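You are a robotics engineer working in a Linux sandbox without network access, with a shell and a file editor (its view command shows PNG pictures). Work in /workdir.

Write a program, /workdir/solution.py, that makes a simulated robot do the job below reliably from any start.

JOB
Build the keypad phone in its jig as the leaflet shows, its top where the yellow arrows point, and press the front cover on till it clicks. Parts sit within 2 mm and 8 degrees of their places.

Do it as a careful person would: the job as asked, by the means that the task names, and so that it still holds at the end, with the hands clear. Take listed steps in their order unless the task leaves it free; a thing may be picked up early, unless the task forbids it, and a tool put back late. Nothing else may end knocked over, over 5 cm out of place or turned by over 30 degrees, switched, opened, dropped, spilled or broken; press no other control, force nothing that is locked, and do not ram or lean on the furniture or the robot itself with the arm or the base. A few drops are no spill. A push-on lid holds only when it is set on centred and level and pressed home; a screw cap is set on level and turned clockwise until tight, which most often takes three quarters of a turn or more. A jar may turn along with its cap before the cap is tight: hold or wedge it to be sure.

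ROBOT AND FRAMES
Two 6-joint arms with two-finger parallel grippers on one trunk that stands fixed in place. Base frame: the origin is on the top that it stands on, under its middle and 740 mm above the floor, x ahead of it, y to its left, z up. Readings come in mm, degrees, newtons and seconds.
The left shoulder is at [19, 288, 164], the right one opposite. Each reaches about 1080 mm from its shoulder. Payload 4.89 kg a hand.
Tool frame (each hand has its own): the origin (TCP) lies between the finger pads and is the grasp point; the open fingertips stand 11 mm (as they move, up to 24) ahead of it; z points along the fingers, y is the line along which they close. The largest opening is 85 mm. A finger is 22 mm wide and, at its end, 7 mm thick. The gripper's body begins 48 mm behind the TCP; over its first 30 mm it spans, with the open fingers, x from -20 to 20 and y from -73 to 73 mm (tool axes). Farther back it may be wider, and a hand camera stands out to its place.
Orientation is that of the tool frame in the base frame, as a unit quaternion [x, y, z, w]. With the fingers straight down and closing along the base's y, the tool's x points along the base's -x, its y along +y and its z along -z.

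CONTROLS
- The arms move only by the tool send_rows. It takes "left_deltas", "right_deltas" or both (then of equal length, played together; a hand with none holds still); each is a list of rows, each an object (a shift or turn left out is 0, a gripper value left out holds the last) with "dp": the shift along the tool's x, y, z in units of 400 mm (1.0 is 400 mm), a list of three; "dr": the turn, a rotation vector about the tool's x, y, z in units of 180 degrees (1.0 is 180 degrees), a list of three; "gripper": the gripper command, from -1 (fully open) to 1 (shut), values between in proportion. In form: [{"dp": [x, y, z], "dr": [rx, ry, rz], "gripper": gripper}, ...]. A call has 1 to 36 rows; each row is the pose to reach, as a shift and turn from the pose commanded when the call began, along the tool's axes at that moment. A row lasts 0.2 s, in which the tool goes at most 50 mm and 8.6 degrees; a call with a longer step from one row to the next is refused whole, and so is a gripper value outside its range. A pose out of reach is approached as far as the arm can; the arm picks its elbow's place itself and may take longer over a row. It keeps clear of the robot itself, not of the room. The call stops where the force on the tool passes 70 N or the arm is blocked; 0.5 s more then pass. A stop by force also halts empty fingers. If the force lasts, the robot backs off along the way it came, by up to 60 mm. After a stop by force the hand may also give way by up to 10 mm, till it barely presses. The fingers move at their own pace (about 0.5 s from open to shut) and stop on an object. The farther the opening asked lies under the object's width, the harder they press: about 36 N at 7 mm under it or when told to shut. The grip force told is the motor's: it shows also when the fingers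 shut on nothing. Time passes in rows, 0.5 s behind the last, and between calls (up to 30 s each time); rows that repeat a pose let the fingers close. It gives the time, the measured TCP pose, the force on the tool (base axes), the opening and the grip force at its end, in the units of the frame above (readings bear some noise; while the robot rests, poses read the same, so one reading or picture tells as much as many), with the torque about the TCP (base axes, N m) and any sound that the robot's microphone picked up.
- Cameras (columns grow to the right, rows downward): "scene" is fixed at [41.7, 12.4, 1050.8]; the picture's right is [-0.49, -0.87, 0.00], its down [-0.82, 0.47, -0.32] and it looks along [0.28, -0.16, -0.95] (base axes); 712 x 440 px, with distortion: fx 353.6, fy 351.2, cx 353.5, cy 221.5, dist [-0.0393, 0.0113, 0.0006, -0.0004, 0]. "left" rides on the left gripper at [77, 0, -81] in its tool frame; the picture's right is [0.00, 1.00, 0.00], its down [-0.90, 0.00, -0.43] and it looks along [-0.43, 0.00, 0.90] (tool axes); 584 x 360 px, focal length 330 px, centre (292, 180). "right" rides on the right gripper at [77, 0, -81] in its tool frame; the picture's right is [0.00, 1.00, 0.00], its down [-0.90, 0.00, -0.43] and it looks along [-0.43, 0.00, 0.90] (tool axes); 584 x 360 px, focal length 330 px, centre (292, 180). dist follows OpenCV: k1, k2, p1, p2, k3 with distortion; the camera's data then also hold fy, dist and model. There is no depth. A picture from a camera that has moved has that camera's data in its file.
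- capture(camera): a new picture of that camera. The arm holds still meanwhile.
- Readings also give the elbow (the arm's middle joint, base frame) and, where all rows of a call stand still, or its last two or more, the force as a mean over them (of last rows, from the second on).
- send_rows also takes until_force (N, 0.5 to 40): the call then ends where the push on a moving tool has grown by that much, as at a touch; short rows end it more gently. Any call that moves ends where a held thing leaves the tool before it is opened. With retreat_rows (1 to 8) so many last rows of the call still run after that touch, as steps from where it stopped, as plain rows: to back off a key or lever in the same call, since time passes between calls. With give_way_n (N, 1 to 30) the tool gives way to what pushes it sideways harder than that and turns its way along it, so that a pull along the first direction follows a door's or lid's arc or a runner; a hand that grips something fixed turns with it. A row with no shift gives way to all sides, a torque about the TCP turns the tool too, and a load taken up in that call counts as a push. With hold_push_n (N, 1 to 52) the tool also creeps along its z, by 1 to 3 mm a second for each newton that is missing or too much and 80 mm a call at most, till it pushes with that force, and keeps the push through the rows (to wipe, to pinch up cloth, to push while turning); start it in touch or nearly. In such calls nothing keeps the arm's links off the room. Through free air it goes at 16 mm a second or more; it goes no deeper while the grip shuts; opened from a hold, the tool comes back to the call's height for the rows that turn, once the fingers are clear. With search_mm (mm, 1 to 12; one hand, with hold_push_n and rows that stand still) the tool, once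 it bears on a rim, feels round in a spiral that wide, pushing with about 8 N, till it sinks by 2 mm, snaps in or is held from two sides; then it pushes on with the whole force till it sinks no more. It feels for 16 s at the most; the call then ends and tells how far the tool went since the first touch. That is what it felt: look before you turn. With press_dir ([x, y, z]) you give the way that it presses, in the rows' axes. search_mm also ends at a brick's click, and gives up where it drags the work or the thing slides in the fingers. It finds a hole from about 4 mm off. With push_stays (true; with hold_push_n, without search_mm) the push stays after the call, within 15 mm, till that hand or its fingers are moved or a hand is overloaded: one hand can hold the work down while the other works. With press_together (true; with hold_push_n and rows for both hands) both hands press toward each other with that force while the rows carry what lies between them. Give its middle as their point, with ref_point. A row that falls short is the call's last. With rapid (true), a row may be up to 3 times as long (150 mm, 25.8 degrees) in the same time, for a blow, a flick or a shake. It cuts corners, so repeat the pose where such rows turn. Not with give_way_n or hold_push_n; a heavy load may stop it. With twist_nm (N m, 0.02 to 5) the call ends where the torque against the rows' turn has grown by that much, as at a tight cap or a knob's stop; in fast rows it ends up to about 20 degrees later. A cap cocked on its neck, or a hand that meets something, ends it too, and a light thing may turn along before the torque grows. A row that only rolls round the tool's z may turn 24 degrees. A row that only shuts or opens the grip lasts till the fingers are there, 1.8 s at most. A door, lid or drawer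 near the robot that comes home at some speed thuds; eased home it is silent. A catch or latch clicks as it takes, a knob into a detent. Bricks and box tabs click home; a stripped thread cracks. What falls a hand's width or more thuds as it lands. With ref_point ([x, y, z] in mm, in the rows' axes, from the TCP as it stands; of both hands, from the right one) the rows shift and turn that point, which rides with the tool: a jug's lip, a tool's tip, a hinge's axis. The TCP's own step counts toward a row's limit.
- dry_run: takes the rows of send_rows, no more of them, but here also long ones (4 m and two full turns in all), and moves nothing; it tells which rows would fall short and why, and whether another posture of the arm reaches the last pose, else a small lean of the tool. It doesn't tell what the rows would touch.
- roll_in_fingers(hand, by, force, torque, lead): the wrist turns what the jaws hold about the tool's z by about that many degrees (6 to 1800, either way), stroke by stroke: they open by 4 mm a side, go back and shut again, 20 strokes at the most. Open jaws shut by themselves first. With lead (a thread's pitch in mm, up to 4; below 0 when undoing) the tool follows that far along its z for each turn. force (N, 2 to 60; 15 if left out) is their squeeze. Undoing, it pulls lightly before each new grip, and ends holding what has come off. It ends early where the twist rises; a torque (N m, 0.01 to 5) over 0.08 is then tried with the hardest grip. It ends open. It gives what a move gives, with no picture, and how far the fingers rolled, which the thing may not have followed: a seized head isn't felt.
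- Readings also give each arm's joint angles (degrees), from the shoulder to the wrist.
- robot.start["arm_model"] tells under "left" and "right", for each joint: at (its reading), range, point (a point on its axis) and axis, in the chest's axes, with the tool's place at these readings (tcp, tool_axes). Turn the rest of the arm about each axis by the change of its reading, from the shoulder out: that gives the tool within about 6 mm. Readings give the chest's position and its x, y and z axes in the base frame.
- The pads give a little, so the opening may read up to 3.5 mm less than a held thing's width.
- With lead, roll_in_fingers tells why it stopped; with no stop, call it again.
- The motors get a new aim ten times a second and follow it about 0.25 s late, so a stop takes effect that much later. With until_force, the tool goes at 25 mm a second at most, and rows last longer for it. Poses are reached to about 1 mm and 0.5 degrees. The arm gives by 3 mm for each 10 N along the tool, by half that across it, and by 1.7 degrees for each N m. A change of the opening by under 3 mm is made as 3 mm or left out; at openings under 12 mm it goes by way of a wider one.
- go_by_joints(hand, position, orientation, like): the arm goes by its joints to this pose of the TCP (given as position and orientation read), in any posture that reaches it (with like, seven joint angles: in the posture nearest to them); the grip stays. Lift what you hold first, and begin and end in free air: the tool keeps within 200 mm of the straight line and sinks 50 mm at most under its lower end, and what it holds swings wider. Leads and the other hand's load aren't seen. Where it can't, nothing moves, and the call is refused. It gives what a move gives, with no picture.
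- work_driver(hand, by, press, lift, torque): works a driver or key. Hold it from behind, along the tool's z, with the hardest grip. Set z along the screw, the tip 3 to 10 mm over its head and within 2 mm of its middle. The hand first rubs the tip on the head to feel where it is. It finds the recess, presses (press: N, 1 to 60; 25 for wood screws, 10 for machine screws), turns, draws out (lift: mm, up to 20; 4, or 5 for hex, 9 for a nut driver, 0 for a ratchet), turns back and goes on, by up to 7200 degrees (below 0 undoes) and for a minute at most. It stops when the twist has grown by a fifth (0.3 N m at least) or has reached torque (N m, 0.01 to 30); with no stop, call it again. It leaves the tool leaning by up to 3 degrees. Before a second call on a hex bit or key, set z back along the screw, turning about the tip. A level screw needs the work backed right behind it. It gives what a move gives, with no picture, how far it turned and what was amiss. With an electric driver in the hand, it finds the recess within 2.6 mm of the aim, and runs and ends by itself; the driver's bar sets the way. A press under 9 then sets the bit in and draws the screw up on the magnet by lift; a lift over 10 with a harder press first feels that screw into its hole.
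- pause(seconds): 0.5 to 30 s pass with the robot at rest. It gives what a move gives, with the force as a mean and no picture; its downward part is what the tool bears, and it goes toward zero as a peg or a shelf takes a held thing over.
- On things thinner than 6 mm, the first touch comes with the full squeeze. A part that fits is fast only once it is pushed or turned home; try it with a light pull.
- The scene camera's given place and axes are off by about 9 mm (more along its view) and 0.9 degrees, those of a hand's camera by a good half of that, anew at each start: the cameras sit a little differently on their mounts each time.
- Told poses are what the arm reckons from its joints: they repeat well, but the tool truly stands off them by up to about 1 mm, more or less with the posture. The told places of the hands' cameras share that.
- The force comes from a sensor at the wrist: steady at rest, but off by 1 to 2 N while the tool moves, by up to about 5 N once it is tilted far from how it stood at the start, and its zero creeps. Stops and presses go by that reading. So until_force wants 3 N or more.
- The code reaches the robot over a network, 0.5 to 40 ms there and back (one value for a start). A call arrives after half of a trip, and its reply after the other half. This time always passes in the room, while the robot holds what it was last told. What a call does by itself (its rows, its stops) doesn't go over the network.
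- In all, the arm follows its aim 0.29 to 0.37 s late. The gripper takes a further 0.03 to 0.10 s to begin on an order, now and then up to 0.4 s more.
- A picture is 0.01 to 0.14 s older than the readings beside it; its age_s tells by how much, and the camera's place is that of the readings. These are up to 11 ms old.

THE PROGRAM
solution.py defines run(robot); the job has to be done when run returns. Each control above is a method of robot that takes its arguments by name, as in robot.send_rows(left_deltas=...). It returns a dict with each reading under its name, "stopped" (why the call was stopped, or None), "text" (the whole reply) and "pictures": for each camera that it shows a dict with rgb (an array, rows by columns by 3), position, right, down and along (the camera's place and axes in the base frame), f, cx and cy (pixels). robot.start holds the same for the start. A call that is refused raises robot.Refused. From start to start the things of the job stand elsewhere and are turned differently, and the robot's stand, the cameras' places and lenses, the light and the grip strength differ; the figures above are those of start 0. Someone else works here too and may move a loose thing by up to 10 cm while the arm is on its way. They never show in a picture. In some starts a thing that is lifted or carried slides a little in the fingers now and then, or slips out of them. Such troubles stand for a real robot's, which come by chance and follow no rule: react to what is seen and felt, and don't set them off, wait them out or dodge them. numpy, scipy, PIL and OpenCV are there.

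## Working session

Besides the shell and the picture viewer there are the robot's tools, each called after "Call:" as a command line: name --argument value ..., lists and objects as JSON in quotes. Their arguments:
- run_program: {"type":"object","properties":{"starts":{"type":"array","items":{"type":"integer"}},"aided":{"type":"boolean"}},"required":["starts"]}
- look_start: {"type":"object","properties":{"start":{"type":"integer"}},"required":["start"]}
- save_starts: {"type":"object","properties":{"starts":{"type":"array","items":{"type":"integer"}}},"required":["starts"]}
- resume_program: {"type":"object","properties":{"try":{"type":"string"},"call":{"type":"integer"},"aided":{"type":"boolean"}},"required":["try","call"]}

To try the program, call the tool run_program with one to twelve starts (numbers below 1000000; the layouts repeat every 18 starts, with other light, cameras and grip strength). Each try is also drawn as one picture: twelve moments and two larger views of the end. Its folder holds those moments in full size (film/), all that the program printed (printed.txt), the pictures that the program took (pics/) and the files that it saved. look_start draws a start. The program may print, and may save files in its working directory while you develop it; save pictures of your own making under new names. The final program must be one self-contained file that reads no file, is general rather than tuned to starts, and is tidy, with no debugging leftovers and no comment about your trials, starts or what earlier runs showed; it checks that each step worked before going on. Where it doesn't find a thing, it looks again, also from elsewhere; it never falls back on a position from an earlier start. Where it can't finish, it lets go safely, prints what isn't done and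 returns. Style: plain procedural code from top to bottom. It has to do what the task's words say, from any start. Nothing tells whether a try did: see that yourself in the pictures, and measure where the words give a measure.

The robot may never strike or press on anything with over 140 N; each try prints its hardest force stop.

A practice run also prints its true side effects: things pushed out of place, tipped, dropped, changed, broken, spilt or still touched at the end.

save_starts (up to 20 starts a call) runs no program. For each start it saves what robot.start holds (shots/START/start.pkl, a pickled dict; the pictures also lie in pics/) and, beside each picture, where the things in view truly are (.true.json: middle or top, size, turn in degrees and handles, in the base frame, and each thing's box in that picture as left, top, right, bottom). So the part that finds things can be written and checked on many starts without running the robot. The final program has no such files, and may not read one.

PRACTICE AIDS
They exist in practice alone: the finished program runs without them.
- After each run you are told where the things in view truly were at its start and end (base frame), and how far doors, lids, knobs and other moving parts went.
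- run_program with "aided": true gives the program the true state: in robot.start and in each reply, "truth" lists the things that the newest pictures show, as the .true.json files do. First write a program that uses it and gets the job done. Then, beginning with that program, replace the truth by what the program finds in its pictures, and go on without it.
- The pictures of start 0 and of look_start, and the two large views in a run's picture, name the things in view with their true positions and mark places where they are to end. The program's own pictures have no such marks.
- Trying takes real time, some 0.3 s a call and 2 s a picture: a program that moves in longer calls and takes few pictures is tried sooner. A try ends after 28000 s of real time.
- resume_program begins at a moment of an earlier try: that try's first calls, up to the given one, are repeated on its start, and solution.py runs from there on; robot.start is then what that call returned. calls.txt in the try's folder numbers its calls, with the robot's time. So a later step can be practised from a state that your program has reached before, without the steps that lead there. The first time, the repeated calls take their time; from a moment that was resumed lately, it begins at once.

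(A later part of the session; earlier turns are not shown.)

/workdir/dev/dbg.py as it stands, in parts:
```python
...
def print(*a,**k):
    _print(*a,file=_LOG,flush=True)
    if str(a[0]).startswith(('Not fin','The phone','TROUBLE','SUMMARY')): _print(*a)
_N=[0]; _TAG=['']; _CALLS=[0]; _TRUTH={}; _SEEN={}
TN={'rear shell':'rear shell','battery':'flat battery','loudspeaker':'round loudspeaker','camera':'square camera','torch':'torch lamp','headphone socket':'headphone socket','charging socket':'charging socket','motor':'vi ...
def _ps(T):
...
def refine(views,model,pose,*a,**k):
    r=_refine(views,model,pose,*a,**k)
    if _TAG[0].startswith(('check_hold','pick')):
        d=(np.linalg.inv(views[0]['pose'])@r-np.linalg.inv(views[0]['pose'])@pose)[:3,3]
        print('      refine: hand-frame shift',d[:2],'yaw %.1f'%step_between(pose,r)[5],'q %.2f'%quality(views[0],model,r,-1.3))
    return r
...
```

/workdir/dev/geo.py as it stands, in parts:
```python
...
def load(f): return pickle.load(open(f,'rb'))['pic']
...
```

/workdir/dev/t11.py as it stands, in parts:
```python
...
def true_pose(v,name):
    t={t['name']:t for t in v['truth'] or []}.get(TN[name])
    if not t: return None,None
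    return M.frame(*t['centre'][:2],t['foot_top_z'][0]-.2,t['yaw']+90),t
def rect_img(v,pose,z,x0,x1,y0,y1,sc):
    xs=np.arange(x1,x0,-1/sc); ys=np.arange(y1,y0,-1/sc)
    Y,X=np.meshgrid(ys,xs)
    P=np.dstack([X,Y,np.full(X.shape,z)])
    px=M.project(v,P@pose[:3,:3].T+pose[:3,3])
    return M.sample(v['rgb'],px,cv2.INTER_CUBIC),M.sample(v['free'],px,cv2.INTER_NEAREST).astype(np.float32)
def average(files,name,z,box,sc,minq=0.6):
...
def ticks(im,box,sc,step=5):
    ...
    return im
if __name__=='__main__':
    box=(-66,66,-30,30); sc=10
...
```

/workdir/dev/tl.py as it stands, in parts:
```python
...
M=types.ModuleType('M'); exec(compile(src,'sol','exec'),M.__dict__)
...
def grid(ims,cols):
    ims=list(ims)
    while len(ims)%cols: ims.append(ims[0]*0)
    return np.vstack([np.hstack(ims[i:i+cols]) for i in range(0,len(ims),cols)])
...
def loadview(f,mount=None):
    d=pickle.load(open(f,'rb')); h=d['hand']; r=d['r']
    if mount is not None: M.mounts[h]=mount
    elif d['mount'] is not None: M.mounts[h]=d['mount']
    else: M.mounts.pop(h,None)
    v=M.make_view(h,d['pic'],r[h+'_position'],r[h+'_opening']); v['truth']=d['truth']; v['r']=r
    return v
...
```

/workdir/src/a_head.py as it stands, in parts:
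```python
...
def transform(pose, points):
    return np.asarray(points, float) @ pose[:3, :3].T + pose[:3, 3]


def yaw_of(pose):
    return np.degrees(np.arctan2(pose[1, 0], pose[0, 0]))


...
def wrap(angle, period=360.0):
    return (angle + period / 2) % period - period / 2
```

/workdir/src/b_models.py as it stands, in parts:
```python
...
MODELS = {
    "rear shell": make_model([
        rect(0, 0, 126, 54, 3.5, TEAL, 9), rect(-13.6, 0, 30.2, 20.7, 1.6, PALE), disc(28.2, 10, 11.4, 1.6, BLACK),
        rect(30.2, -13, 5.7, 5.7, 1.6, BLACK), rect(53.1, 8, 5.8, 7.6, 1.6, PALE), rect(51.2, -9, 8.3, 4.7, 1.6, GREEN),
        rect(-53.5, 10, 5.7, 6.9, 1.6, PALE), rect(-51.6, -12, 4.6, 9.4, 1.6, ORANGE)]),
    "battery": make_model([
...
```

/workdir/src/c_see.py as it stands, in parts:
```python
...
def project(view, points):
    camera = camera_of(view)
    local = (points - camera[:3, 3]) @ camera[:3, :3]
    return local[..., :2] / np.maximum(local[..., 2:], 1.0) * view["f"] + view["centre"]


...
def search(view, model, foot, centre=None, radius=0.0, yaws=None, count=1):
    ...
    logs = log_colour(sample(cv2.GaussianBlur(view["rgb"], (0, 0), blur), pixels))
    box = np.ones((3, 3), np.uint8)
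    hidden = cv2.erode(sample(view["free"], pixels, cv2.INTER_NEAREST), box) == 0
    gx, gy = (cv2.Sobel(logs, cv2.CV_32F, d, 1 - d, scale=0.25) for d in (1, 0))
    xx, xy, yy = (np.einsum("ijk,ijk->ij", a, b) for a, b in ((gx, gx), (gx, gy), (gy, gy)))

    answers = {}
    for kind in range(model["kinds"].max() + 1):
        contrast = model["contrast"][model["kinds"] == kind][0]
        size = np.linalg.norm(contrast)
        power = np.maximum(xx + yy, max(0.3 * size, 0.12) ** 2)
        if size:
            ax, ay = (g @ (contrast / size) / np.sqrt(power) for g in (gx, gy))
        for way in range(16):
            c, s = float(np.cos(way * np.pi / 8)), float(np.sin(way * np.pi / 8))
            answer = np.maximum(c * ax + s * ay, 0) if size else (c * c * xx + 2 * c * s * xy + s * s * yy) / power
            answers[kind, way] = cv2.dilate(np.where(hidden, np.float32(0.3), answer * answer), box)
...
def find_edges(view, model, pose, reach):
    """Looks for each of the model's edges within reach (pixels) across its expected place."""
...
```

View /workdir/pics/g1.png

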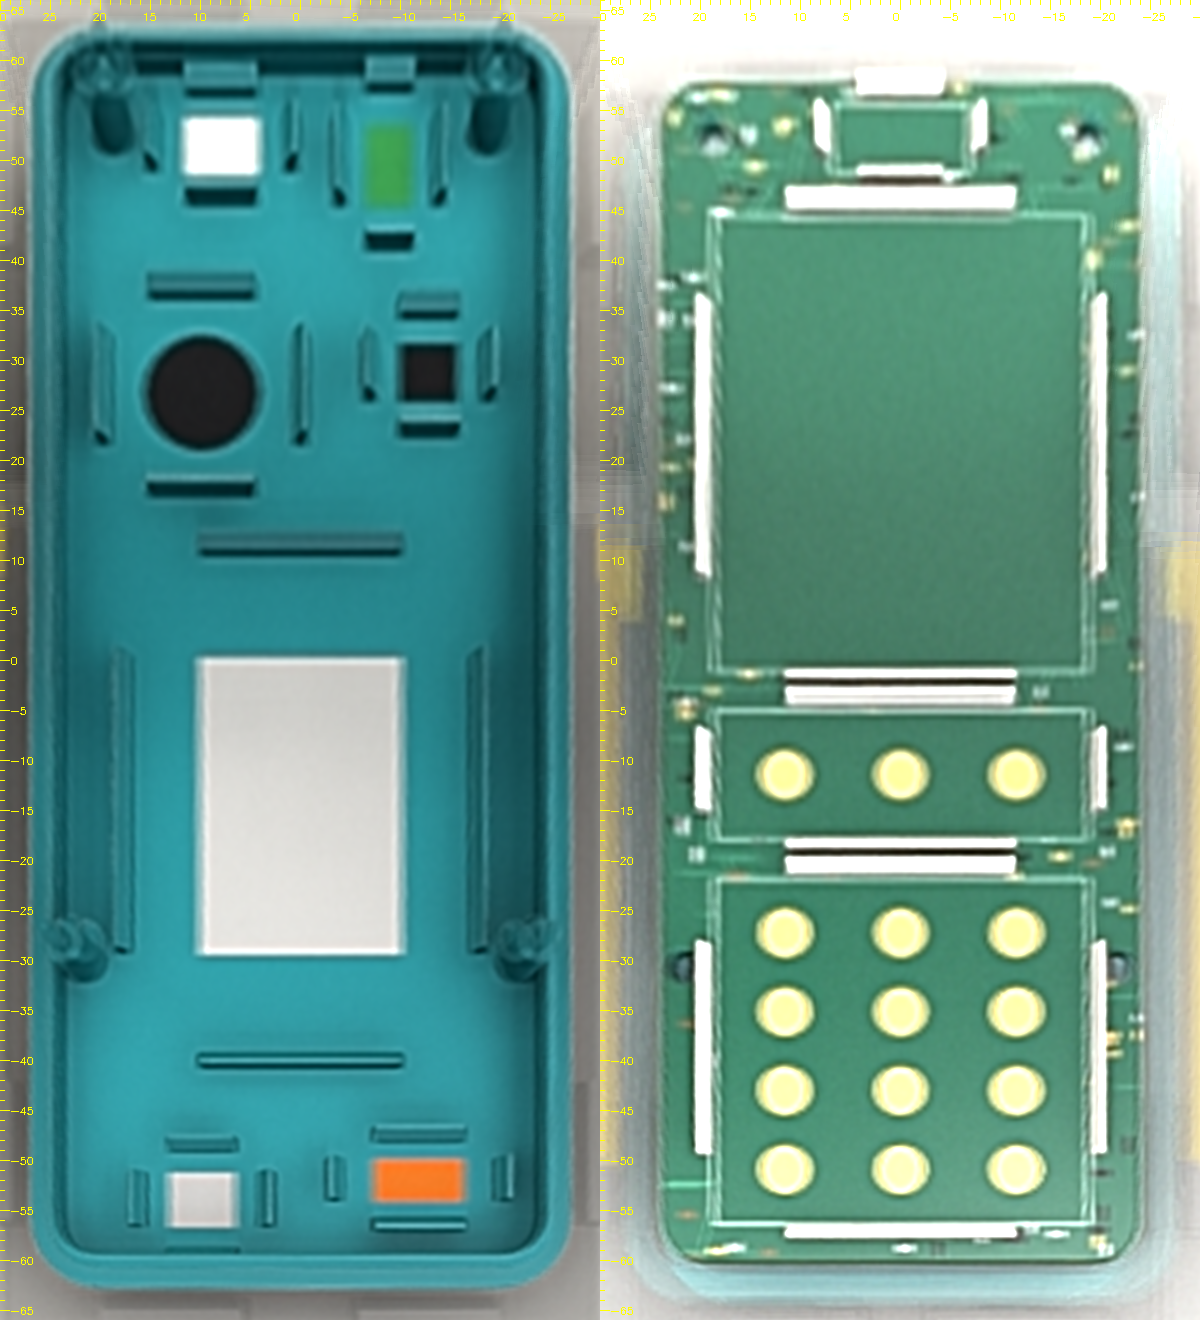

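```bash
cd /workdir/dev && cat > t12.py <<'E1'
from t11 import *
sc=10; box=(-66,66,-30,30)
fs=sorted(glob.glob('../runs/02[01]*/v*_examine-main_board.pkl')+glob.glob('../runs/02[01]*/v*_pick-main_board.pkl'))
b=average(fs,'main board',1.2,box,sc)
g=b[...,0]
xs=np.arange(66,-66,-1/sc); ys=np.arange(30,-30,-1/sc)
from scipy.signal import find_peaks
def prof(x0,x1,y0,y1,axis,im=g,prom=4):
    sub=im[(xs>=x0)&(xs<=x1)][:,(ys>=y0)&(ys<=y1)]
    p=sub.mean(1-axis); c=(xs[(xs>=x0)&(xs<=x1)] if axis==0 else ys[(ys>=y0)&(ys<=y1)])
    pk=find_peaks(p,prominence=prom)[0]; d=np.abs(np.gradient(p)); ek=find_peaks(d,prominence=0.6)[0]
    print((x0,x1,y0,y1),'peaks',np.round(c[pk],1),'edges',np.round(c[ek],1))
prof(-64,64,13,17,0);prof(-64,64,-17,-13,0);prof(-64,64,11,12.5,0);prof(44,64,5,6.5,0);prof(44,64,-6.5,-5,0)
prof(0,6,-29,29,1);prof(-26,-24,-29,29,1);prof(15,30,-29,29,1);prof(-45,-35,-29,29,1);prof(53,55,-29,29,1)
fs=sorted(glob.glob('../runs/02[01]*/v*_examine-rear_shell.pkl')+glob.glob('../runs/02[01]*/v*_pick-rear_shell.pkl'))
a=average(fs,'rear shell',1.6,box,sc)
h=np.abs(np.log(a[...,0]/a[...,2]+.05))*50+a[...,1]*.5
for y in (0,10,-13,8,-9,-12): prof(-64,64,y-1,y+1,0,h,999)
for x in (-14,28,30,53,51,-54,-52): prof(x-1,x+1,-29,29,1,h,999)
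cv2.imwrite('../pics/g1.png',np.hstack([ticks(a*1.2,box,sc),ticks(b*1.1,box,sc)]))
E1
python3 t12.py
```

```text
main board 25 views
(-64, 64, 13, 17) peaks [ 54.7  51.3  46.3  -0.1  -4.  -10.5 -17.  -18.9 -21.  -26.5 -34.5 -42.6 -50.6 -56.  -58.6 -63.1] edges [ 61.6  59.8  57.8  55.3  53.9  51.8  50.8  49.1  48.3  47.6  46.8  45.8   0.3  -0.6  -2.   -3.6  -4.3  -8.9 -12.2 -16.7 -17.4 -18.6 -19.3 -20.6 -21.3 -24.8 -28.2 -32.8
 -36.1 -40.8 -44.2 -48.8 -52.2 -55.7 -56.3 -58.1 -58.9 -59.6 -60.1 -61.2 -62.9 -63.4]
(-64, 64, -17, -13) peaks [ 58.1  54.9  49.1  46.4   0.   -2.1  -3.9 -10.6 -17.  -18.7 -21.  -26.4 -34.6 -42.6 -50.6 -56.  -57.  -59.3 -63.1] edges [ 61.8  59.7  58.4  57.6  55.4  54.3  49.5  48.7  46.8  45.9   0.5  -0.4  -1.5  -2.6  -3.6  -4.3  -8.8 -12.1 -16.7 -17.4 -18.3 -19.2 -20.7 -21.4 -24.8 -28.3 -32.6 -36.3
 -40.8 -44.2 -48.9 -52.4 -55.8 -56.2 -56.7 -57.3 -59.1 -59.6 -60.2 -61.2 -62.7 -63.5]
(-64, 64, 11, 12.5) peaks [ 55.5  48.4  46.2  -0.1  -2.   -3.9 -12.  -17.3 -19.2 -21.  -28.  -36.  -40.7 -52.3 -56.1 -57.  -59.4 -63.1] edges [ 61.5  59.8  58.5  56.1  54.6  51.8  51.   49.1  48.1  47.2  46.5  45.7   0.3  -0.5  -1.5  -2.2  -3.1  -3.7  -4.3  -8.  -12.8 -16.8 -17.8 -18.8 -19.5 -20.3 -20.8 -21.4
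 -24.1 -25.  -29.  -32.1 -36.9 -40.1 -44.9 -48.1 -52.9 -55.8 -56.3 -56.7 -57.3 -59.2 -59.6 -60.1 -61.2 -62.8 -63.3]
(44, 64, 5, 6.5) peaks [58.9 57.6 50.6 48.6] edges [61.9 60.  59.1 58.5 57.9 57.1 51.  50.3 49.3 48.3 47.  45.6]
(44, 64, -6.5, -5) peaks [57.5 50.4 48.4] edges [61.5 60.1 59.4 58.7 57.9 57.1 50.9 50.  49.  48.1 47.  45.6]
(0, 6, -29, 29) peaks [ 22.9  18.9  15.6 -10.1 -19.1 -21.  -25. ] edges [ 27.9  26.9  24.5  23.9  23.3  22.6  21.9  19.2  18.6  11.4 -11.8 -18.8 -19.3 -20.6 -21.4 -23.6 -24.5 -25.2 -26.6 -27.5 -28.5]
(-26, -24, -29, 29) peaks [ 18.9  11.7  -0.  -11.9 -19.1 -23.1] edges [ 27.8  27.4  26.9  25.4  24.5  23.6  20.4  19.2  18.7  13.9   9.5   2.2  -2.2  -9.5 -14.  -18.8 -19.3 -20.  -22.6 -23.8 -24.5 -27.3 -28.4]
(15, 30, -29, 29) peaks [ 23.6  20.  -20.1 -25.  -27.7] edges [ 27.8  27.   26.4  24.5  23.9  23.3  21.1  19.5  18.8 -18.8 -19.7 -21.1 -23.5 -24.5 -25.2 -26.1 -26.6 -27.4 -28. ]
(-45, -35, -29, 29) peaks [ 20.   11.7  -0.  -11.7 -20.1 -23.9] edges [ 27.   24.5  23.6  21.1  20.5  19.5  18.8  14.    9.4   2.3  -2.3  -9.4 -14.  -18.8 -19.7 -20.4 -21.2 -22.  -23.6 -24.1 -24.5 -26.3 -28.4]
(53, 55, -29, 29) peaks [ 26.7  22.2  18.5  15.4  12.   10.    7.7  -8.  -17.1 -18.2 -21.1 -25. ] edges [ 28.1  27.6  26.9  25.9  25.3  24.5  22.6  20.7  19.9  17.8  16.8  15.8  15.   12.4  11.6  10.3   9.7   8.9   8.    6.8  -6.7  -7.6  -8.8 -10.4 -11.1 -16.6 -17.4 -17.9
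 -18.4 -20.1 -20.8 -21.3 -24.5 -25.4 -25.7 -26.3 -26.9 -27.6]
rear shell 50 views
(-64, 64, -1, 1) peaks [] edges [ 63.4  62.8  61.6  60.9  59.9  51.5  51.1  50.2  35.5  23.8  23.2  22.5  14.4  12.2  11.8  11.3   2.    1.3 -28.6 -29.2 -38.1 -38.7 -39.1 -39.9 -40.2 -40.8 -58.8 -60.3
 -62.7 -63.3]
(-64, 64, 9, 11) peaks [] edges [ 63.3  62.7  58.9  58.5  57.8  56.9  56.   50.5  48.4  47.7  46.7  39.7  38.3  37.9  37.3  34.4  33.3  23.1  22.2  19.6  18.8  18.   16.8  14.8  12.2  11.8  10.9   2.
   1.3   0.7 -28.  -28.6 -29.2 -38.7 -39.1 -39.9 -40.2 -46.8 -48.4 -48.8 -49.1 -50.4 -50.9 -56.3 -56.8 -58.4 -59.4 -60.4 -62.5]
(-64, 64, -14, -12) peaks [] edges [ 63.5  62.9  61.6  61.   59.6  48.   47.6  46.8  38.   36.3  35.9  35.3  33.5  32.6  28.   27.1  25.6  24.7  24.1  23.2 -45.8 -47.5 -48.1 -49.1 -49.4 -53.8 -54.1 -55.8
 -56.3 -56.9 -58.7 -59.3 -60.3 -62.5]
(-64, 64, 7, 9) peaks [] edges [ 63.3  62.6  58.9  58.5  56.9  56.   50.5  48.5  47.7  46.8  39.7  38.3  37.9  37.3  34.   33.   23.6  22.5  19.6  18.7  18.   16.8  14.7  12.2  11.8  10.9   2.    1.3
 -28.7 -29.2 -38.1 -38.7 -39.1 -39.9 -40.2 -40.8 -46.9 -47.9 -48.4 -48.7 -49.1 -50.4 -50.9 -56.3 -56.8 -58.5 -59.  -59.4 -60.3 -62.6]
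(-64, 64, -10, -8) peaks [] edges [ 63.5  62.9  59.4  59.   58.2  55.3  47.4  44.8  44.   43.1  42.2  14.5  12.2  11.8  11.3   2.    1.3   0.7 -28.1 -28.6 -29.2 -38.7 -39.1 -39.9 -40.2 -45.8 -46.9 -47.5
 -48.1 -49.1 -49.4 -53.8 -54.1 -55.8 -56.3 -56.6 -56.9 -58.7 -59.3 -60.3 -62.6]
(-64, 64, -13, -11) peaks [] edges [ 63.5  62.9  61.6  60.9  59.4  58.3  47.   44.8  43.5  43.   38.   36.3  35.9  35.3  33.5  32.6  28.1  27.1  25.6  24.7  24.1  23.2 -45.8 -46.9 -47.5 -48.1 -49.1 -49.4
 -53.8 -54.1 -55.8 -56.3 -56.9 -58.7 -59.3 -60.3 -62.5]
(-15, -13, -29, 29) peaks [] edges [ 27.4  24.7  24.3  23.6  19.6  17.7  16.8  10.8  10.2  -9.6 -10.2 -10.8 -16.7 -17.3 -17.7 -18.4 -19.7 -23.6 -24.3 -27.2]
(27, 29, -29, 29) peaks [] edges [ 27.8  27.2  24.7  23.5  21.7  19.7  18.7  16.   15.2   4.8   4.    1.3   0.3  -0.2  -1.3  -5.8  -6.6  -7.3  -8.   -9.8 -10.7 -15.3 -16.2 -17.9 -18.6 -19.5 -23.5 -25.2
 -26.7 -27.7]
(29, 31, -29, 29) peaks [] edges [ 27.8  27.1  24.6  23.5  19.7  18.7  15.8  15.    5.1   4.1   1.3   0.3  -0.2  -1.3  -5.8  -6.6  -7.5  -9.8 -10.6 -15.4 -16.1 -17.7 -18.8 -19.6 -20.8 -23.5 -25.2 -26.9
 -27.8]
(52, 54, -29, 29) peaks [] edges [ 27.7  26.7  24.7  23.5  21.3  20.4  17.5  14.8  12.3  11.6  10.9   4.3   3.7   2.1   0.9   0.5  -0.3  -2.7  -4.4  -6.7 -11.2 -12.9 -13.8 -15.5 -16.7 -17.7 -20.4 -23.5
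 -24.3 -25.2 -26.6 -27.7]
(50, 52, -29, 29) peaks [] edges [ 27.7  26.9  23.5  16.3  15.3  14.7  13.9  12.3  11.6   5.    4.4   3.7   2.    1.3   0.6  -0.1  -2.7  -3.5  -4.4  -6.7 -11.2 -12.8 -13.8 -14.4 -15.5 -23.5 -25.2 -26.7
 -27.7]
(-55, -53, -29, 29) peaks [] edges [ 27.2  24.7  24.3  23.6  16.2  15.3  13.8  13.3   6.7   6.2   4.7   3.9   3.3   3.    2.4  -3.   -7.1  -7.7 -16.3 -16.9 -19.3 -20.2 -23.2 -23.6 -24.3 -24.8 -25.6 -27.1
 -27.9]
(-53, -51, -29, 29) peaks [] edges [ 27.2  24.7  24.3  16.2  15.9  15.4  13.8  13.3   6.7   6.2   4.8   3.9   3.3   3.    2.5  -2.3  -3.2  -3.9  -4.7  -7.1  -7.4 -16.6 -16.9 -19.4 -19.9 -20.2 -20.9 -22.3
 -24.3 -24.8 -25.6 -27.1 -27.9]
```

```bash
cd /workdir/dev && cat > t13.py <<'E1'
from t11 import *
out=[]
def one(name,tag,z,half,sc,minq=0.3):
    fs=sorted(glob.glob('../runs/02[01]*/v*_%s-%s.pkl'%(tag,name.replace(' ','_'))))
    keep=[]
    for f in fs:
        v=loadview(f); g,t=true_pose(v,name)
        if g is not None and t['foot_top_z'][0]==13: keep.append(f)
    box=(-half,half,-half,half)
    a=average(keep,name,z,box,sc,minq)
    a=a+0.8*(a-cv2.GaussianBlur(a,(0,0),sc*.4))
    return cv2.resize(ticks(a*1.5,box,sc),(400,400))
for n,z,h in (('torch',5,10),('headphone socket',5,10),('charging socket',5,10),('motor',5,10),('camera',5,10),('loudspeaker',5,12.5),('earpiece',4,10),('display',4,28.57),('call key strip',6,25),('keypad',6,25),('battery',5,28.57),('front cover',10.3,66.67)):
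    if n=='front cover': continue
    out.append(one(n,'examine',z,h,200/h))
cv2.imwrite('../pics/g1.png',grid(out,4))
E1
python3 t13.py
```

```text
torch 18 views
headphone socket 16 views
charging socket 27 views
motor 12 views
camera 18 views
loudspeaker 18 views
earpiece 8 views
display 18 views
call key strip 6 views
keypad 6 views
battery 20 views
```

View /workdir/pics/g1.png

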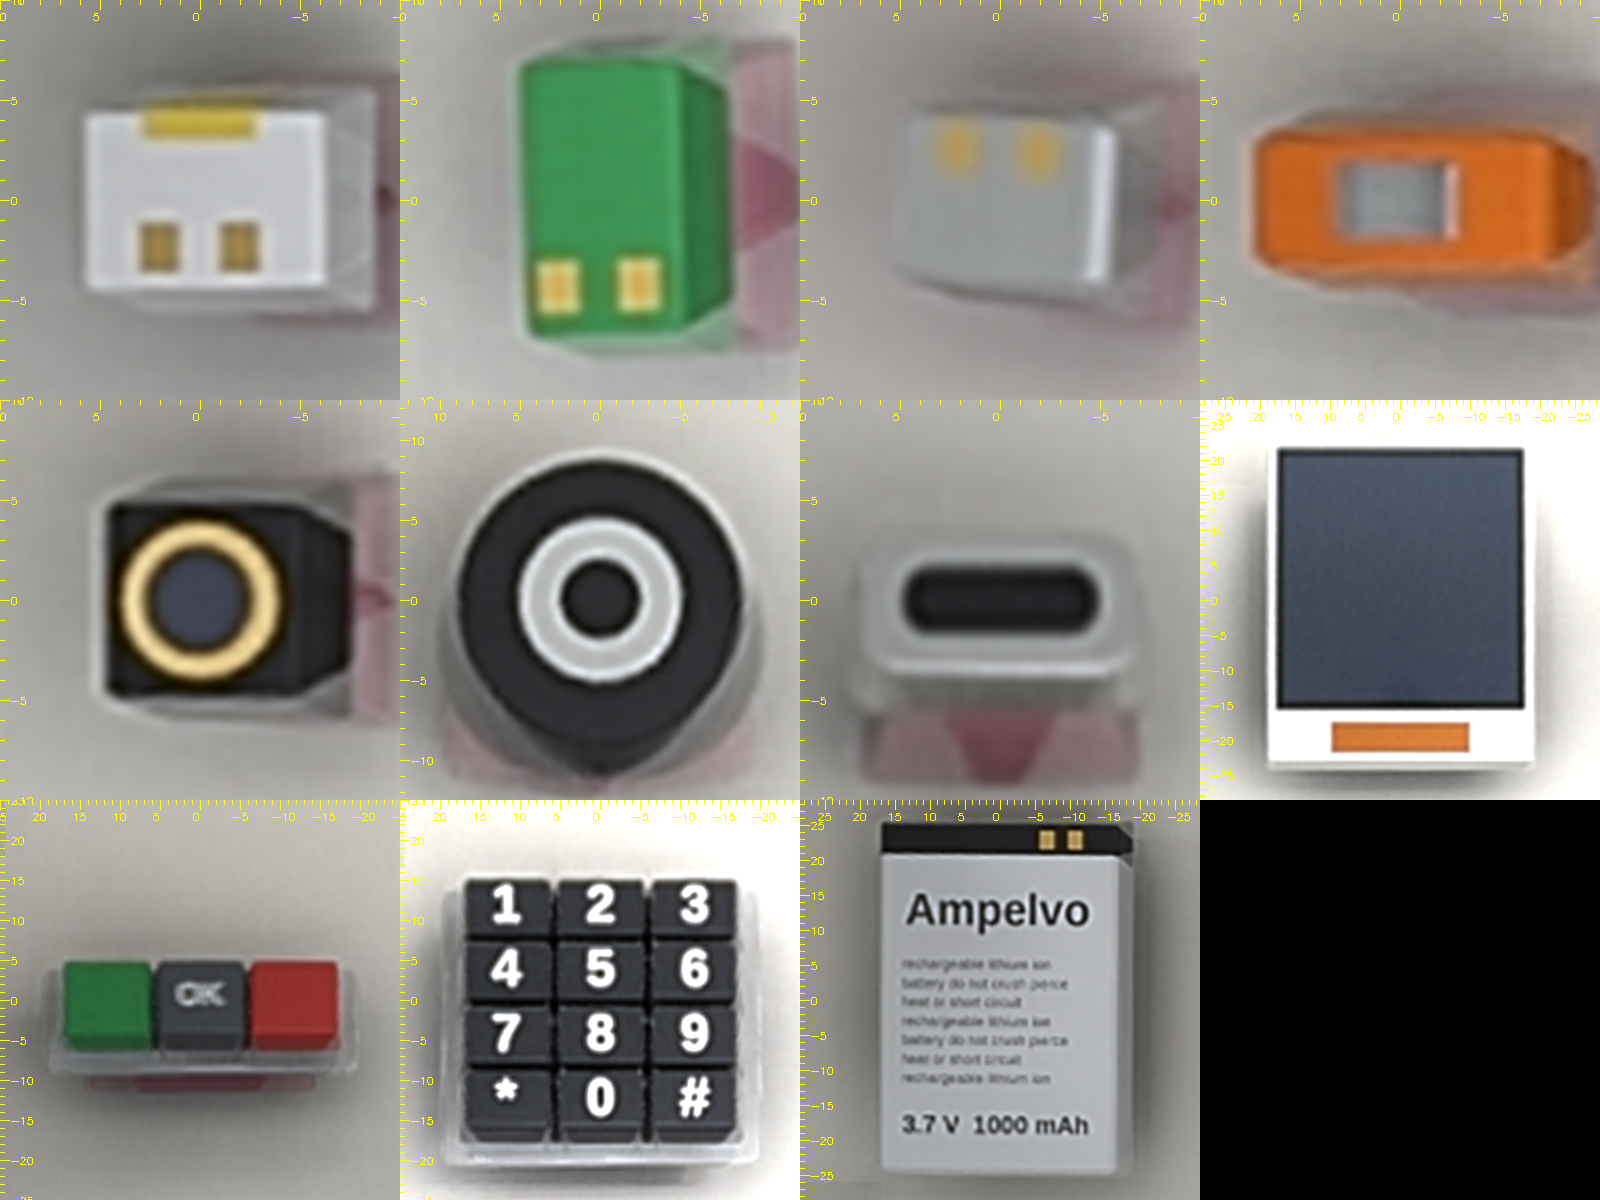

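```bash
cd /workdir/dev && cat > t14.py <<'E1'
from tl import *
ims=[]
for run in ('021_start3','021_start6','021_start17'):
  for n in ('camera','torch','headphone_socket','charging_socket','motor','call_key_strip','keypad','front_cover'):
    fs=sorted(glob.glob(f'../runs/{run}/v*_check_hold-{n}.pkl'))
    if not fs: ims.append(np.zeros((300,240,3),np.uint8)); continue
    v=loadview(fs[0]); c=M.project(v,M.transform(v['pose'],[0,0,-22]))
    sc=5 if n not in('call_key_strip','keypad','front_cover') else 2
    im=cv2.getRectSubPix(np.clip(v['rgb'],0,255).astype(np.uint8),(240//sc,300//sc),tuple(map(float,c)))
    im=cv2.resize(im,None,fx=sc,fy=sc,interpolation=cv2.INTER_CUBIC)
    im=(255*(im/255.)**0.7).astype(np.uint8)
    ims.append(im[::-1,::-1,::-1])
cv2.imwrite('../pics/g1.png',grid(ims,8))
E1
python3 t14.py
```

```text
(no output)
```

View /workdir/pics/g1.png

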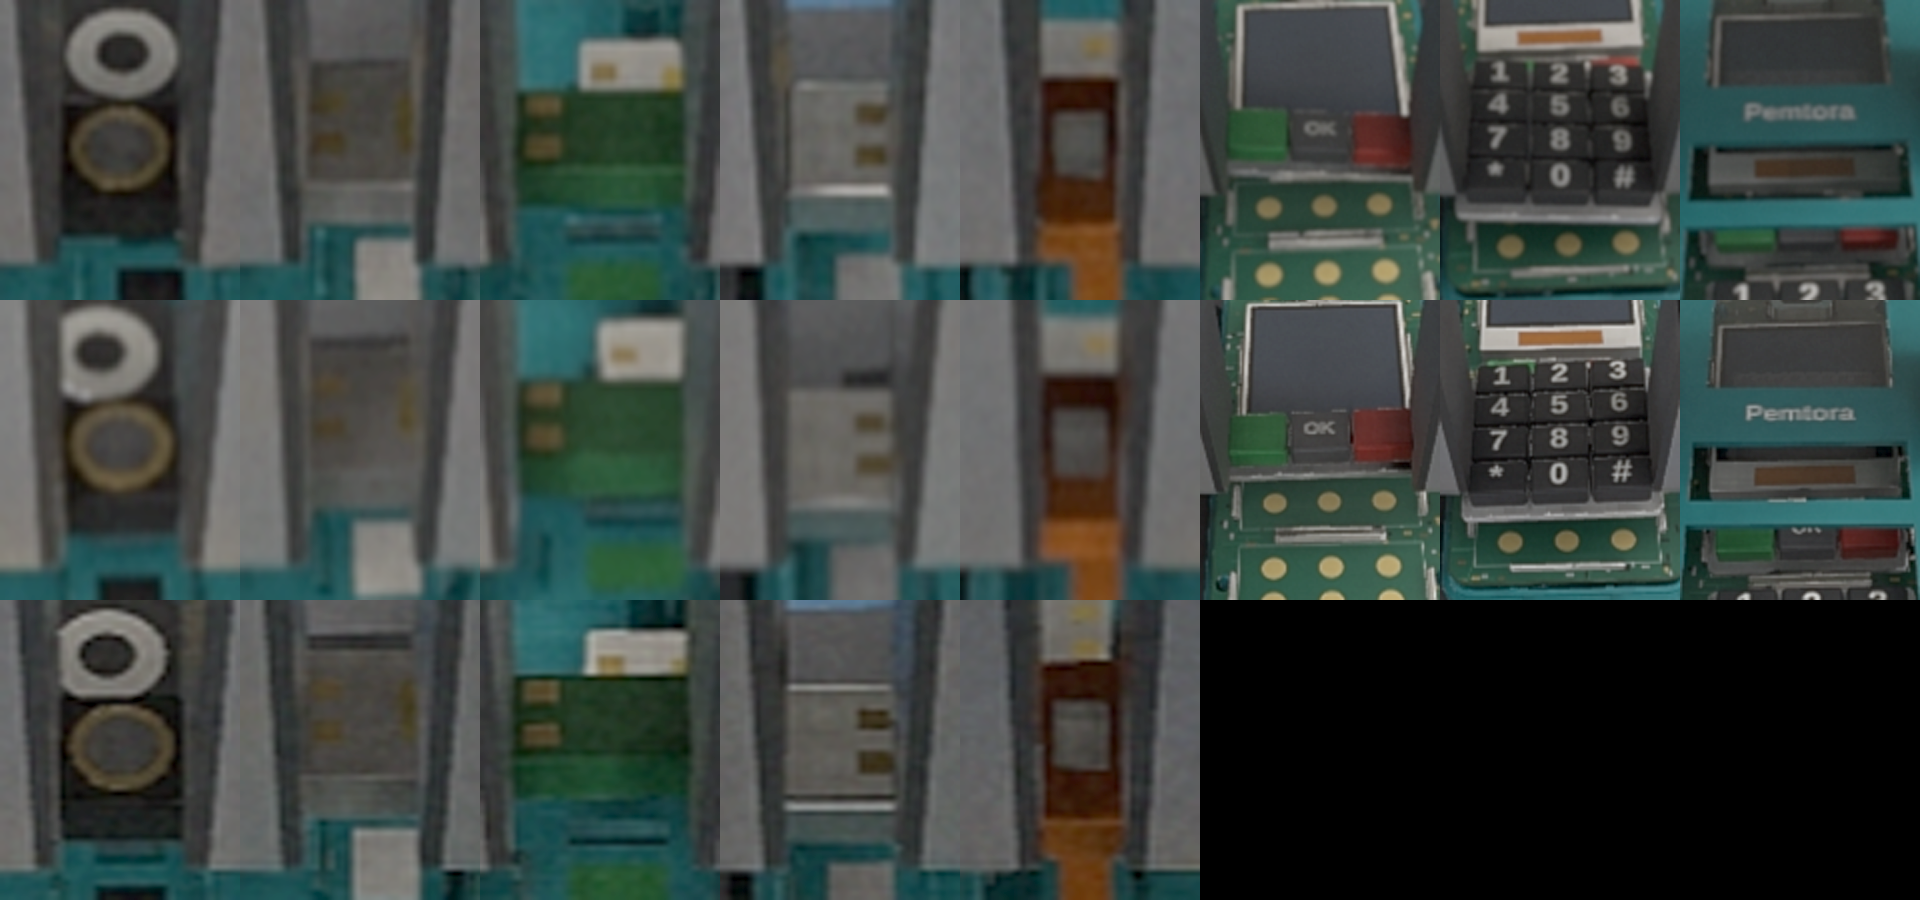

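```bash
cd /workdir/dev && cat > t15.py <<'E1'
from t11 import *
from scipy.signal import find_peaks
def files(name,tag,z=13):
    keep=[]
    for f in sorted(glob.glob('../runs/02[01]*/v*_%s-%s.pkl'%(tag,name.replace(' ','_')))):
        v=loadview(f); g,t=true_pose(v,name)
        if g is not None and t['foot_top_z'][0]==z: keep.append(f)
    return keep
def prof(im,box,sc,x0,x1,y0,y1,axis,prom=0.5):
    xs=np.arange(box[1],box[0],-1/sc); ys=np.arange(box[3],box[2],-1/sc)
    sub=im[(xs>=x0)&(xs<=x1)][:,(ys>=y0)&(ys<=y1)]
    p=sub.mean(1-axis); c=(xs[(xs>=x0)&(xs<=x1)] if axis==0 else ys[(ys>=y0)&(ys<=y1)])
    g=np.gradient(p,axis=0); d=np.linalg.norm(g,axis=1); ek=find_peaks(d,prominence=prom)[0]
    print('xy'[axis],(x0,x1,y0,y1),' '.join('%.2f(%+.0f)'%(c[k],d[k]*np.sign(g[k].sum())*sc) for k in ek))
if __name__=='__main__':
    sc=20; box=(-30,30,-25,25)
    a=average(files('display','examine')+files('display','pick'),'display',4,box,sc)
    prof(a,box,sc,-29,29,-5,5,0); prof(a,box,sc,-5,5,-24,24,1); prof(a,box,sc,-20,-19,-24,24,1)
    a=average(files('battery','examine')+files('battery','pick'),'battery',5,box,sc)
    prof(a,box,sc,15,29,-2,2,0); prof(a,box,sc,-29,-20,-2,2,0); prof(a,box,sc,22.5,23.5,-24,24,1); prof(a,box,sc,-12,-11,-24,24,1); prof(a,box,sc,15,29,-7,-6.4,0)
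    sc=10; box=(-70,70,-32,32)
    a=average(files('front cover','examine',5)+files('front cover','pick',5),'front cover',10.3,box,sc,0.3)
    prof(a,box,sc,-69,69,-3,3,0,1); prof(a,box,sc,20,30,-31,31,1,1); prof(a,box,sc,-12,-9,-31,31,1,1); prof(a,box,sc,-45,-35,-31,31,1,1)
    ims=[ticks(a*1.2,box,sc)]
    sc=20; box=(-10,10,-10,10); small=[]
    for f in files('charging socket','*')[::2][:14]:
        v=loadview(f); g,t=true_pose(v,'charging socket'); p=M.refine([v],M.MODELS['charging socket'],g,[9,9,0,0,0,0])
        im,fr=rect_img(v,p,5,*box,sc); small.append(cv2.resize(ticks(im*1.4,box,sc),(350,350)))
    small=(small+[small[0]*0]*12)[:12]
    cv2.imwrite('../pics/g1.png',np.hstack([ims[0][:1400],grid(small,3)]))
E1
python3 t15.py
```

```text
display 22 views
x (-29, 29, -5, 5) 23.05(+79) 22.00(-276) 20.45(+56) -14.30(-68) -15.70(+441) -16.45(-50) -17.30(-298) -21.80(+326) -22.80(-217) -23.55(+15) -24.30(-205) -25.20(+32) -26.95(+51)
y (-5, 5, -24, 24) 19.95(-23) 18.90(+269) 17.80(-352) 16.70(+55) -16.75(-60) -17.85(+353) -18.90(-111) -21.70(+22)
y (-20, -19, -24, 24) 21.65(-19) 19.80(-24) 18.80(+249) 17.95(-14) 9.85(-309) -9.95(+301) -18.85(-174) -21.85(+20)
battery 30 views
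x (15, 29, -2, 2) 25.15(-125) 20.75(+306) 20.10(-40)
x (-29, -20, -2, 2) -24.85(-72)
y (22.5, 23.5, -24, 24) 18.00(+13) 17.10(-160) -5.60(+193) -7.05(+43) -7.75(-199) -9.65(+211) -10.30(-33) -11.05(+42) -11.70(-194) -16.65(-12) -17.15(+14) -19.10(+127) -19.85(-13)
y (-12, -11, -24, 24) 17.05(+67) 14.40(-36) 13.40(-51) 12.70(+31) 11.75(+17) 10.10(-28) 9.10(+36) 8.20(-48) 6.65(+46) 6.00(-44) 5.00(+27) 4.40(-22) 3.90(+44) 3.35(-55) 2.65(+72) 1.70(-68) 0.70(+15) -2.30(+18) -3.20(-11) -3.85(+70) -4.50(-77) -6.15(+15) -6.55(-16) -7.15(+89) -7.75(-13) -16.55(-62) -18.85(-68)
x (15, 29, -7, -6.4) 25.95(+16) 25.10(-132) 24.20(+241) 23.60(-45) 22.20(+36) 21.55(-221) 20.70(+324) 20.05(-48)
front cover 6 views
x (-69, 69, -3, 3) 66.40(+20) 62.90(-190) 55.10(-100) 53.50(+114) 44.30(-79) 36.00(+28) 12.20(-11) 8.30(-98) 3.40(+152) 2.50(-41) 0.60(-151) -4.20(-74) -7.50(+16) -16.70(-37) -21.20(-62) -25.20(+38) -55.60(-80) -62.60(-113) -63.10(+57) -64.20(-45) -65.80(+31)
y (20, 30, -31, 31) 30.00(-21) 26.90(-103) 16.80(-40) 14.30(+20) -13.70(-17) -16.80(+49) -27.10(+61)
y (-12, -9, -31, 31) 27.00(-67) 18.60(-60) -18.40(+108) -27.00(+51)
y (-45, -35, -31, 31) 26.80(-39) 18.40(-120) 14.60(+29) -16.10(-27) -18.60(+95) -27.00(+97)
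```

View /workdir/pics/g1.png

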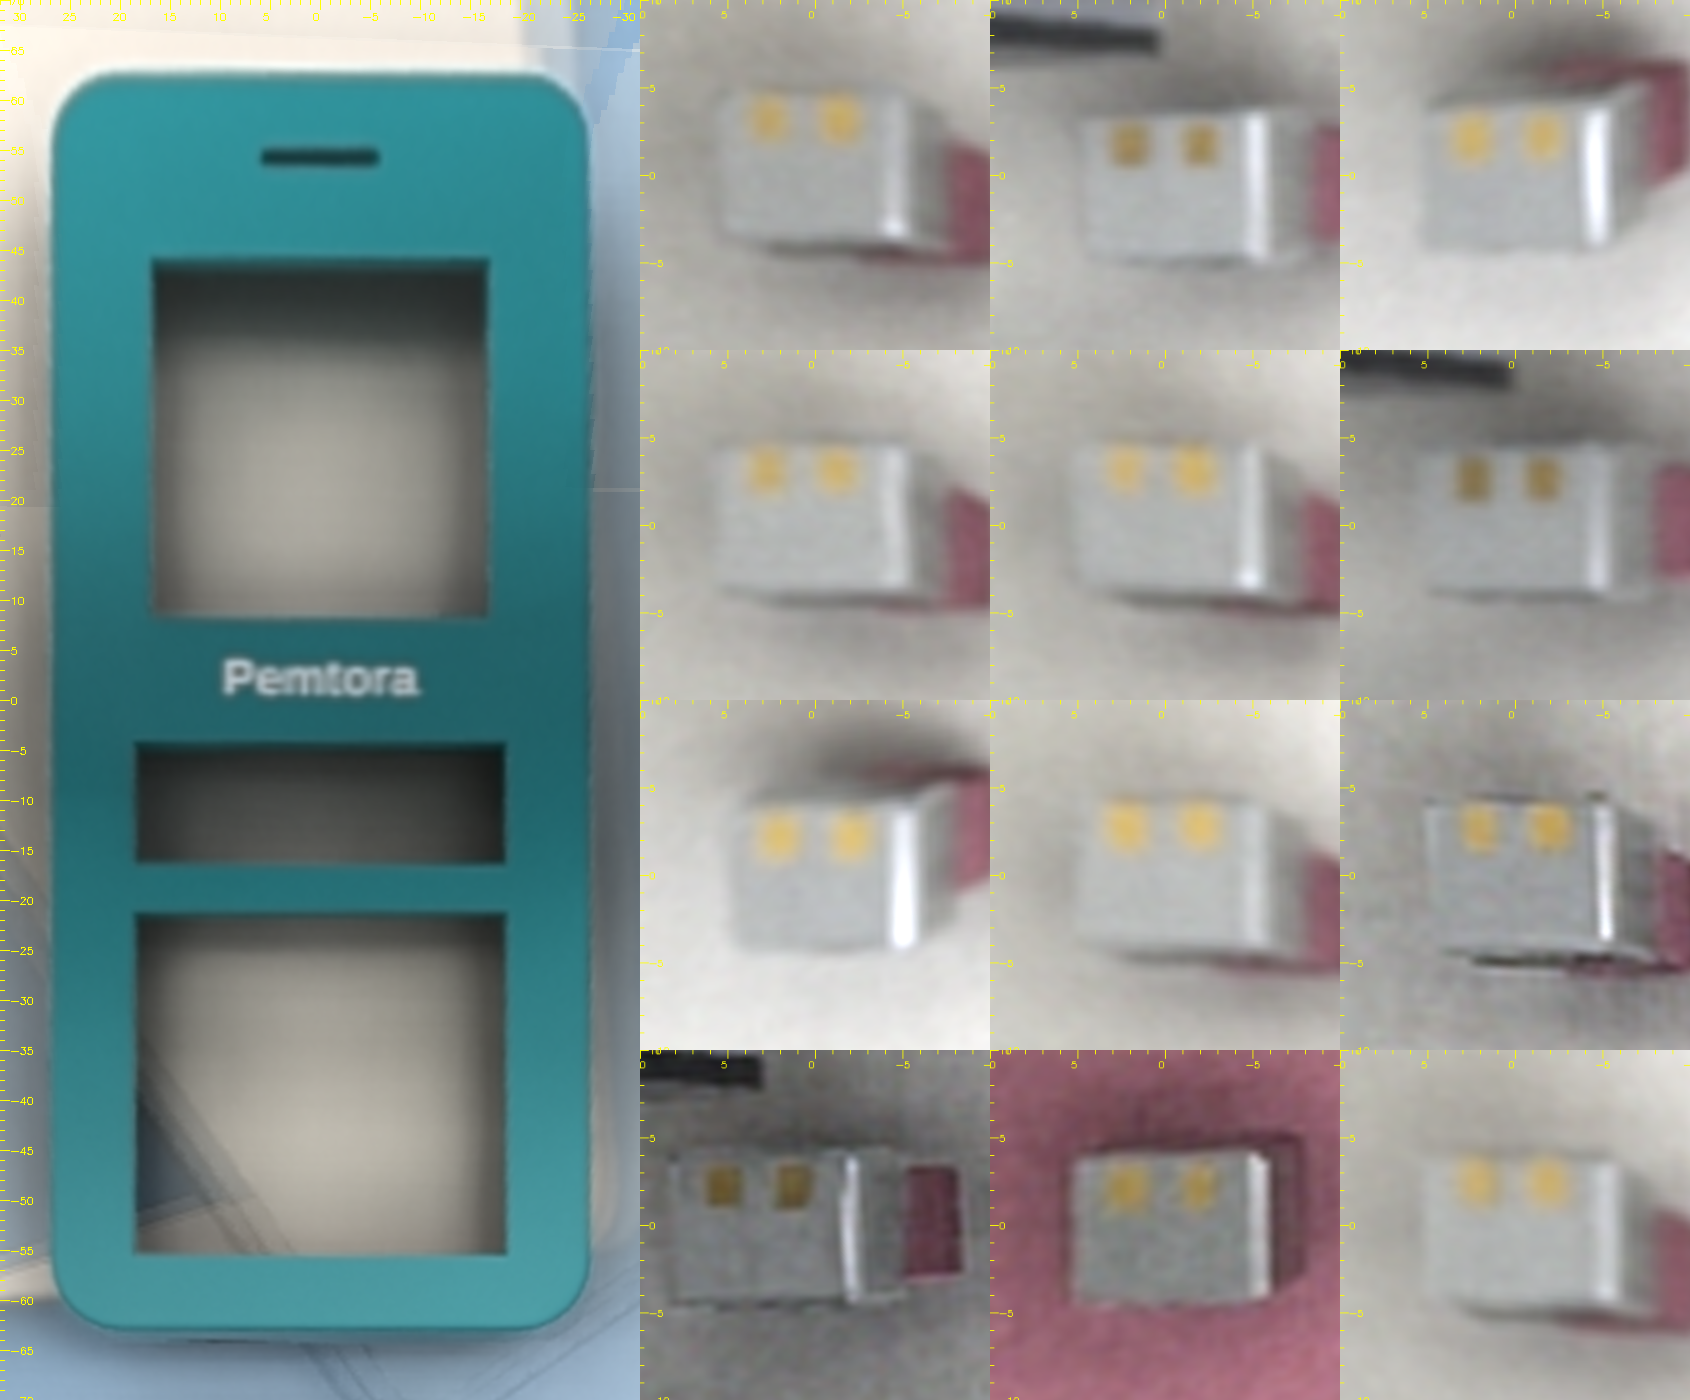

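```bash
cd /workdir && python3 - <<'E1'
import json,glob
for s in range(18):
    T={}
    for f in glob.glob(f'shots/{s}/pics/*.true.json'):
        d=json.load(open(f)); d=d if isinstance(d,list) else d.get('things') or list(d.values())[0]
        for t in d: T.setdefault(t['name'],t)
    print(s,' '.join(f"{k.split()[-1][:5]}:{(t['yaw']+90+180)%360-180:.0f}" for k,t in T.items() if 'yaw' in t))
E1
cd dev && cat > t16.py <<'E1'
# residuals of edges (mm, outward +) after fitting the inner edges
from t11 import *
import sys,copy
names=[n.replace('_',' ') for n in sys.argv[1:]] or list(M.MODELS)
for name in names:
    m=M.MODELS[name]; inner=np.linalg.norm(m['contrast'],axis=1)>0
    mi=dict(m); 
    for k in('points','normals','contrast','kinds','weights'): mi[k]=m[k][inner]
    if name in('front cover',): mi=m
    R=[];Y=[]
    for f in sorted(glob.glob('../runs/02[01]*/v*_examine-%s.pkl'%name.replace(' ','_'))+glob.glob('../runs/02[01]*/v*_pick-%s.pkl'%name.replace(' ','_'))):
        v=loadview(f); g,t=true_pose(v,name)
        if g is None or t['tilt']>0: continue
        p=M.refine([v],mi,g); e=M.find_edges(v,m,p,2)
        pts=M.transform(p,m['points']); n=m['normals']@p[:3,:3].T
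        ac=np.zeros((len(pts),2)); ac[e['found']]=e['across']
        k=((M.project(v,pts+0.1*n)-M.project(v,pts))*ac).sum(1)/0.1
        R.append(np.where(e['found'],e['offset']/np.where(k==0,1,k),np.nan)); Y.append(M.wrap(M.yaw_of(M.refine([v],m,g))-M.yaw_of(g)))
    R=np.array(R); out=[]
    for kind in range(m['kinds'].max()+1):
        s=''
        for d in([1,0],[-1,0],[0,1],[0,-1]):
            sel=(m['kinds']==kind)&(m['normals'][:,:2]@d>0.8); r=R[:,sel]; r=r[~np.isnan(r)]
            s+=' %+.2f'%np.median(r) if len(r)>5 else '   -  '
        out.append(('O' if not inner[m['kinds']==kind][0] else 'i')+s)
    print(f'{name:17s} n{len(R)} yaw {np.mean(Y):+.1f} sd {np.std(Y):.1f} |',' | '.join(out))
E1
python3 t16.py
```

```text
0 shell:7 batte:7 louds:7 board:7 displ:-4 strip:-4 keypa:-4 cover:-4 leafl:1 board:7
1 shell:30 batte:30 louds:30 board:30 displ:-9 earpi:-9 strip:-9 keypa:-9 cover:-9 leafl:-1 board:-9
2 shell:2 batte:2 louds:2 camer:2 lamp:2 socke:2 socke:2 motor:2 board:2 displ:7 earpi:7 strip:7 keypa:7 cover:175 leafl:-6 board:7
3 shell:-8 batte:-8 louds:-8 board:-8 displ:-7 strip:-7 keypa:-7 cover:169 leafl:-9 board:-7
4 shell:12 batte:12 louds:12 board:12 displ:-21 strip:-21 keypa:-21 cover:15 leafl:-3 board:-21
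5 shell:6 batte:6 louds:6 lamp:6 socke:6 board:6 displ:0 earpi:0 strip:0 keypa:0 cover:40 leafl:-1 board:0
6 shell:3 batte:3 louds:3 board:3 displ:18 strip:18 keypa:18 cover:-17 leafl:-5 board:18
7 shell:25 batte:25 louds:25 board:25 displ:-8 strip:-8 keypa:-8 cover:-170 leafl:-3 board:25
8 shell:-1 batte:-1 louds:-1 lamp:-1 socke:-1 board:-1 displ:-13 earpi:-13 strip:-13 keypa:-13 cover:-13 leafl:0 board:-13
9 shell:3 batte:3 board:3 displ:3 strip:3 keypa:3 cover:3 leafl:6
10 shell:-5 batte:-5 louds:-5 camer:-5 lamp:-5 socke:-5 socke:-5 motor:-5 board:-5 displ:0 earpi:0 strip:0 keypa:0 cover:-172 leafl:-6
11 shell:3 batte:3 louds:3 board:3 displ:2 earpi:2 strip:2 keypa:2 cover:-152 leafl:10 board:2
12 shell:-6 batte:-6 louds:-6 board:-6 displ:16 strip:16 keypa:16 cover:16 leafl:4 board:-6
13 shell:26 batte:26 louds:26 board:26 displ:10 strip:10 keypa:10 cover:176 leafl:-15 board:10
14 shell:-14 batte:-14 louds:-14 board:-14 keypa:19 cover:19 leafl:6
15 shell:7 batte:7 louds:7 board:7 displ:24 strip:24 keypa:24 cover:24 leafl:2
16 shell:-1 batte:-1 louds:-1 board:-1 displ:-8 earpi:-8 strip:-8 keypa:-8 cover:-8 leafl:10 board:-1
17 shell:-25 batte:-25 louds:-25 camer:-25 lamp:-25 socke:-25 socke:-25 motor:-25 board:-25 displ:-13 strip:-13 keypa:-13 cover:-179 leafl:0 board:-25
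rear shell        n50 yaw +0.2 sd 0.3 | O -0.02   -   -0.01 -0.06 | i -0.01 +0.04 -0.04 -0.03 | i +0.12 -0.02 +0.05 +0.06 | i +0.08 -0.01 +0.03 +0.01 | i -0.09 -0.06 -0.05 -0.07
battery           n48 yaw +0.4 sd 0.4 | O +0.23 -0.51 -0.09   -   | i   -   +0.03   -     -   | i -0.05 -0.35 -0.09 -0.09
loudspeaker       n43 yaw +1.5 sd 8.7 | O -0.36   -   -0.23 -0.24 | i +0.12 +0.02 +0.08 +0.07 | i -0.07 -0.02 -0.07 -0.08
camera            n48 yaw -0.1 sd 3.7 | O -0.19 -0.18 -0.32   -   | i -0.06 -0.06 -0.05 -0.02 | i +0.16 +0.14 +0.15 +0.09
torch             n54 yaw -0.2 sd 0.6 | O +0.18 -0.09 -0.28   -   | i -0.03 -0.06 +0.06 +0.05 | i   -   +0.01 -0.03 -0.01
headphone socket  n40 yaw -1.1 sd 3.1 | O +0.04 -0.36 -0.34   -   | i -0.02 -0.03 +0.03 +0.01
charging socket   n52 yaw +3.1 sd 3.2 | O -0.42 -0.11 -0.46   -   | i +0.03 +0.17 +0.10 +0.11
motor             n33 yaw +0.3 sd 0.6 | O -0.14 -0.15 -0.37   -   | i +0.03 +0.03 +0.12 +0.11
main board        n25 yaw +0.2 sd 0.3 | O -0.17   -   -0.01 -0.07 | i -0.05 -0.05 -0.03 -0.03
display           n38 yaw +0.0 sd 0.3 | O -0.29   -   -0.18 -0.18 | i +0.16 -0.02 +0.19 +0.22 | i -0.01 +0.08 +0.04 +0.06
earpiece          n18 yaw +0.2 sd 1.1 | O +0.01   -   +0.04 -0.02 | i +0.00 +0.00 -0.02 -0.02
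call key strip    n13 yaw -0.3 sd 0.5 | O +0.04   -   -0.11 -0.12 | i   -     -     -   +0.03 | i   -     -   +0.06   -  
keypad            n13 yaw -0.3 sd 0.4 | O -0.24   -   -0.37 -0.27 | i +0.07 +0.04 -0.15 -0.13
front cover       n10 yaw +0.1 sd 0.4 | O -0.05   -   -0.03 -0.04 | i +0.27 -0.13 -0.00 -0.05
```

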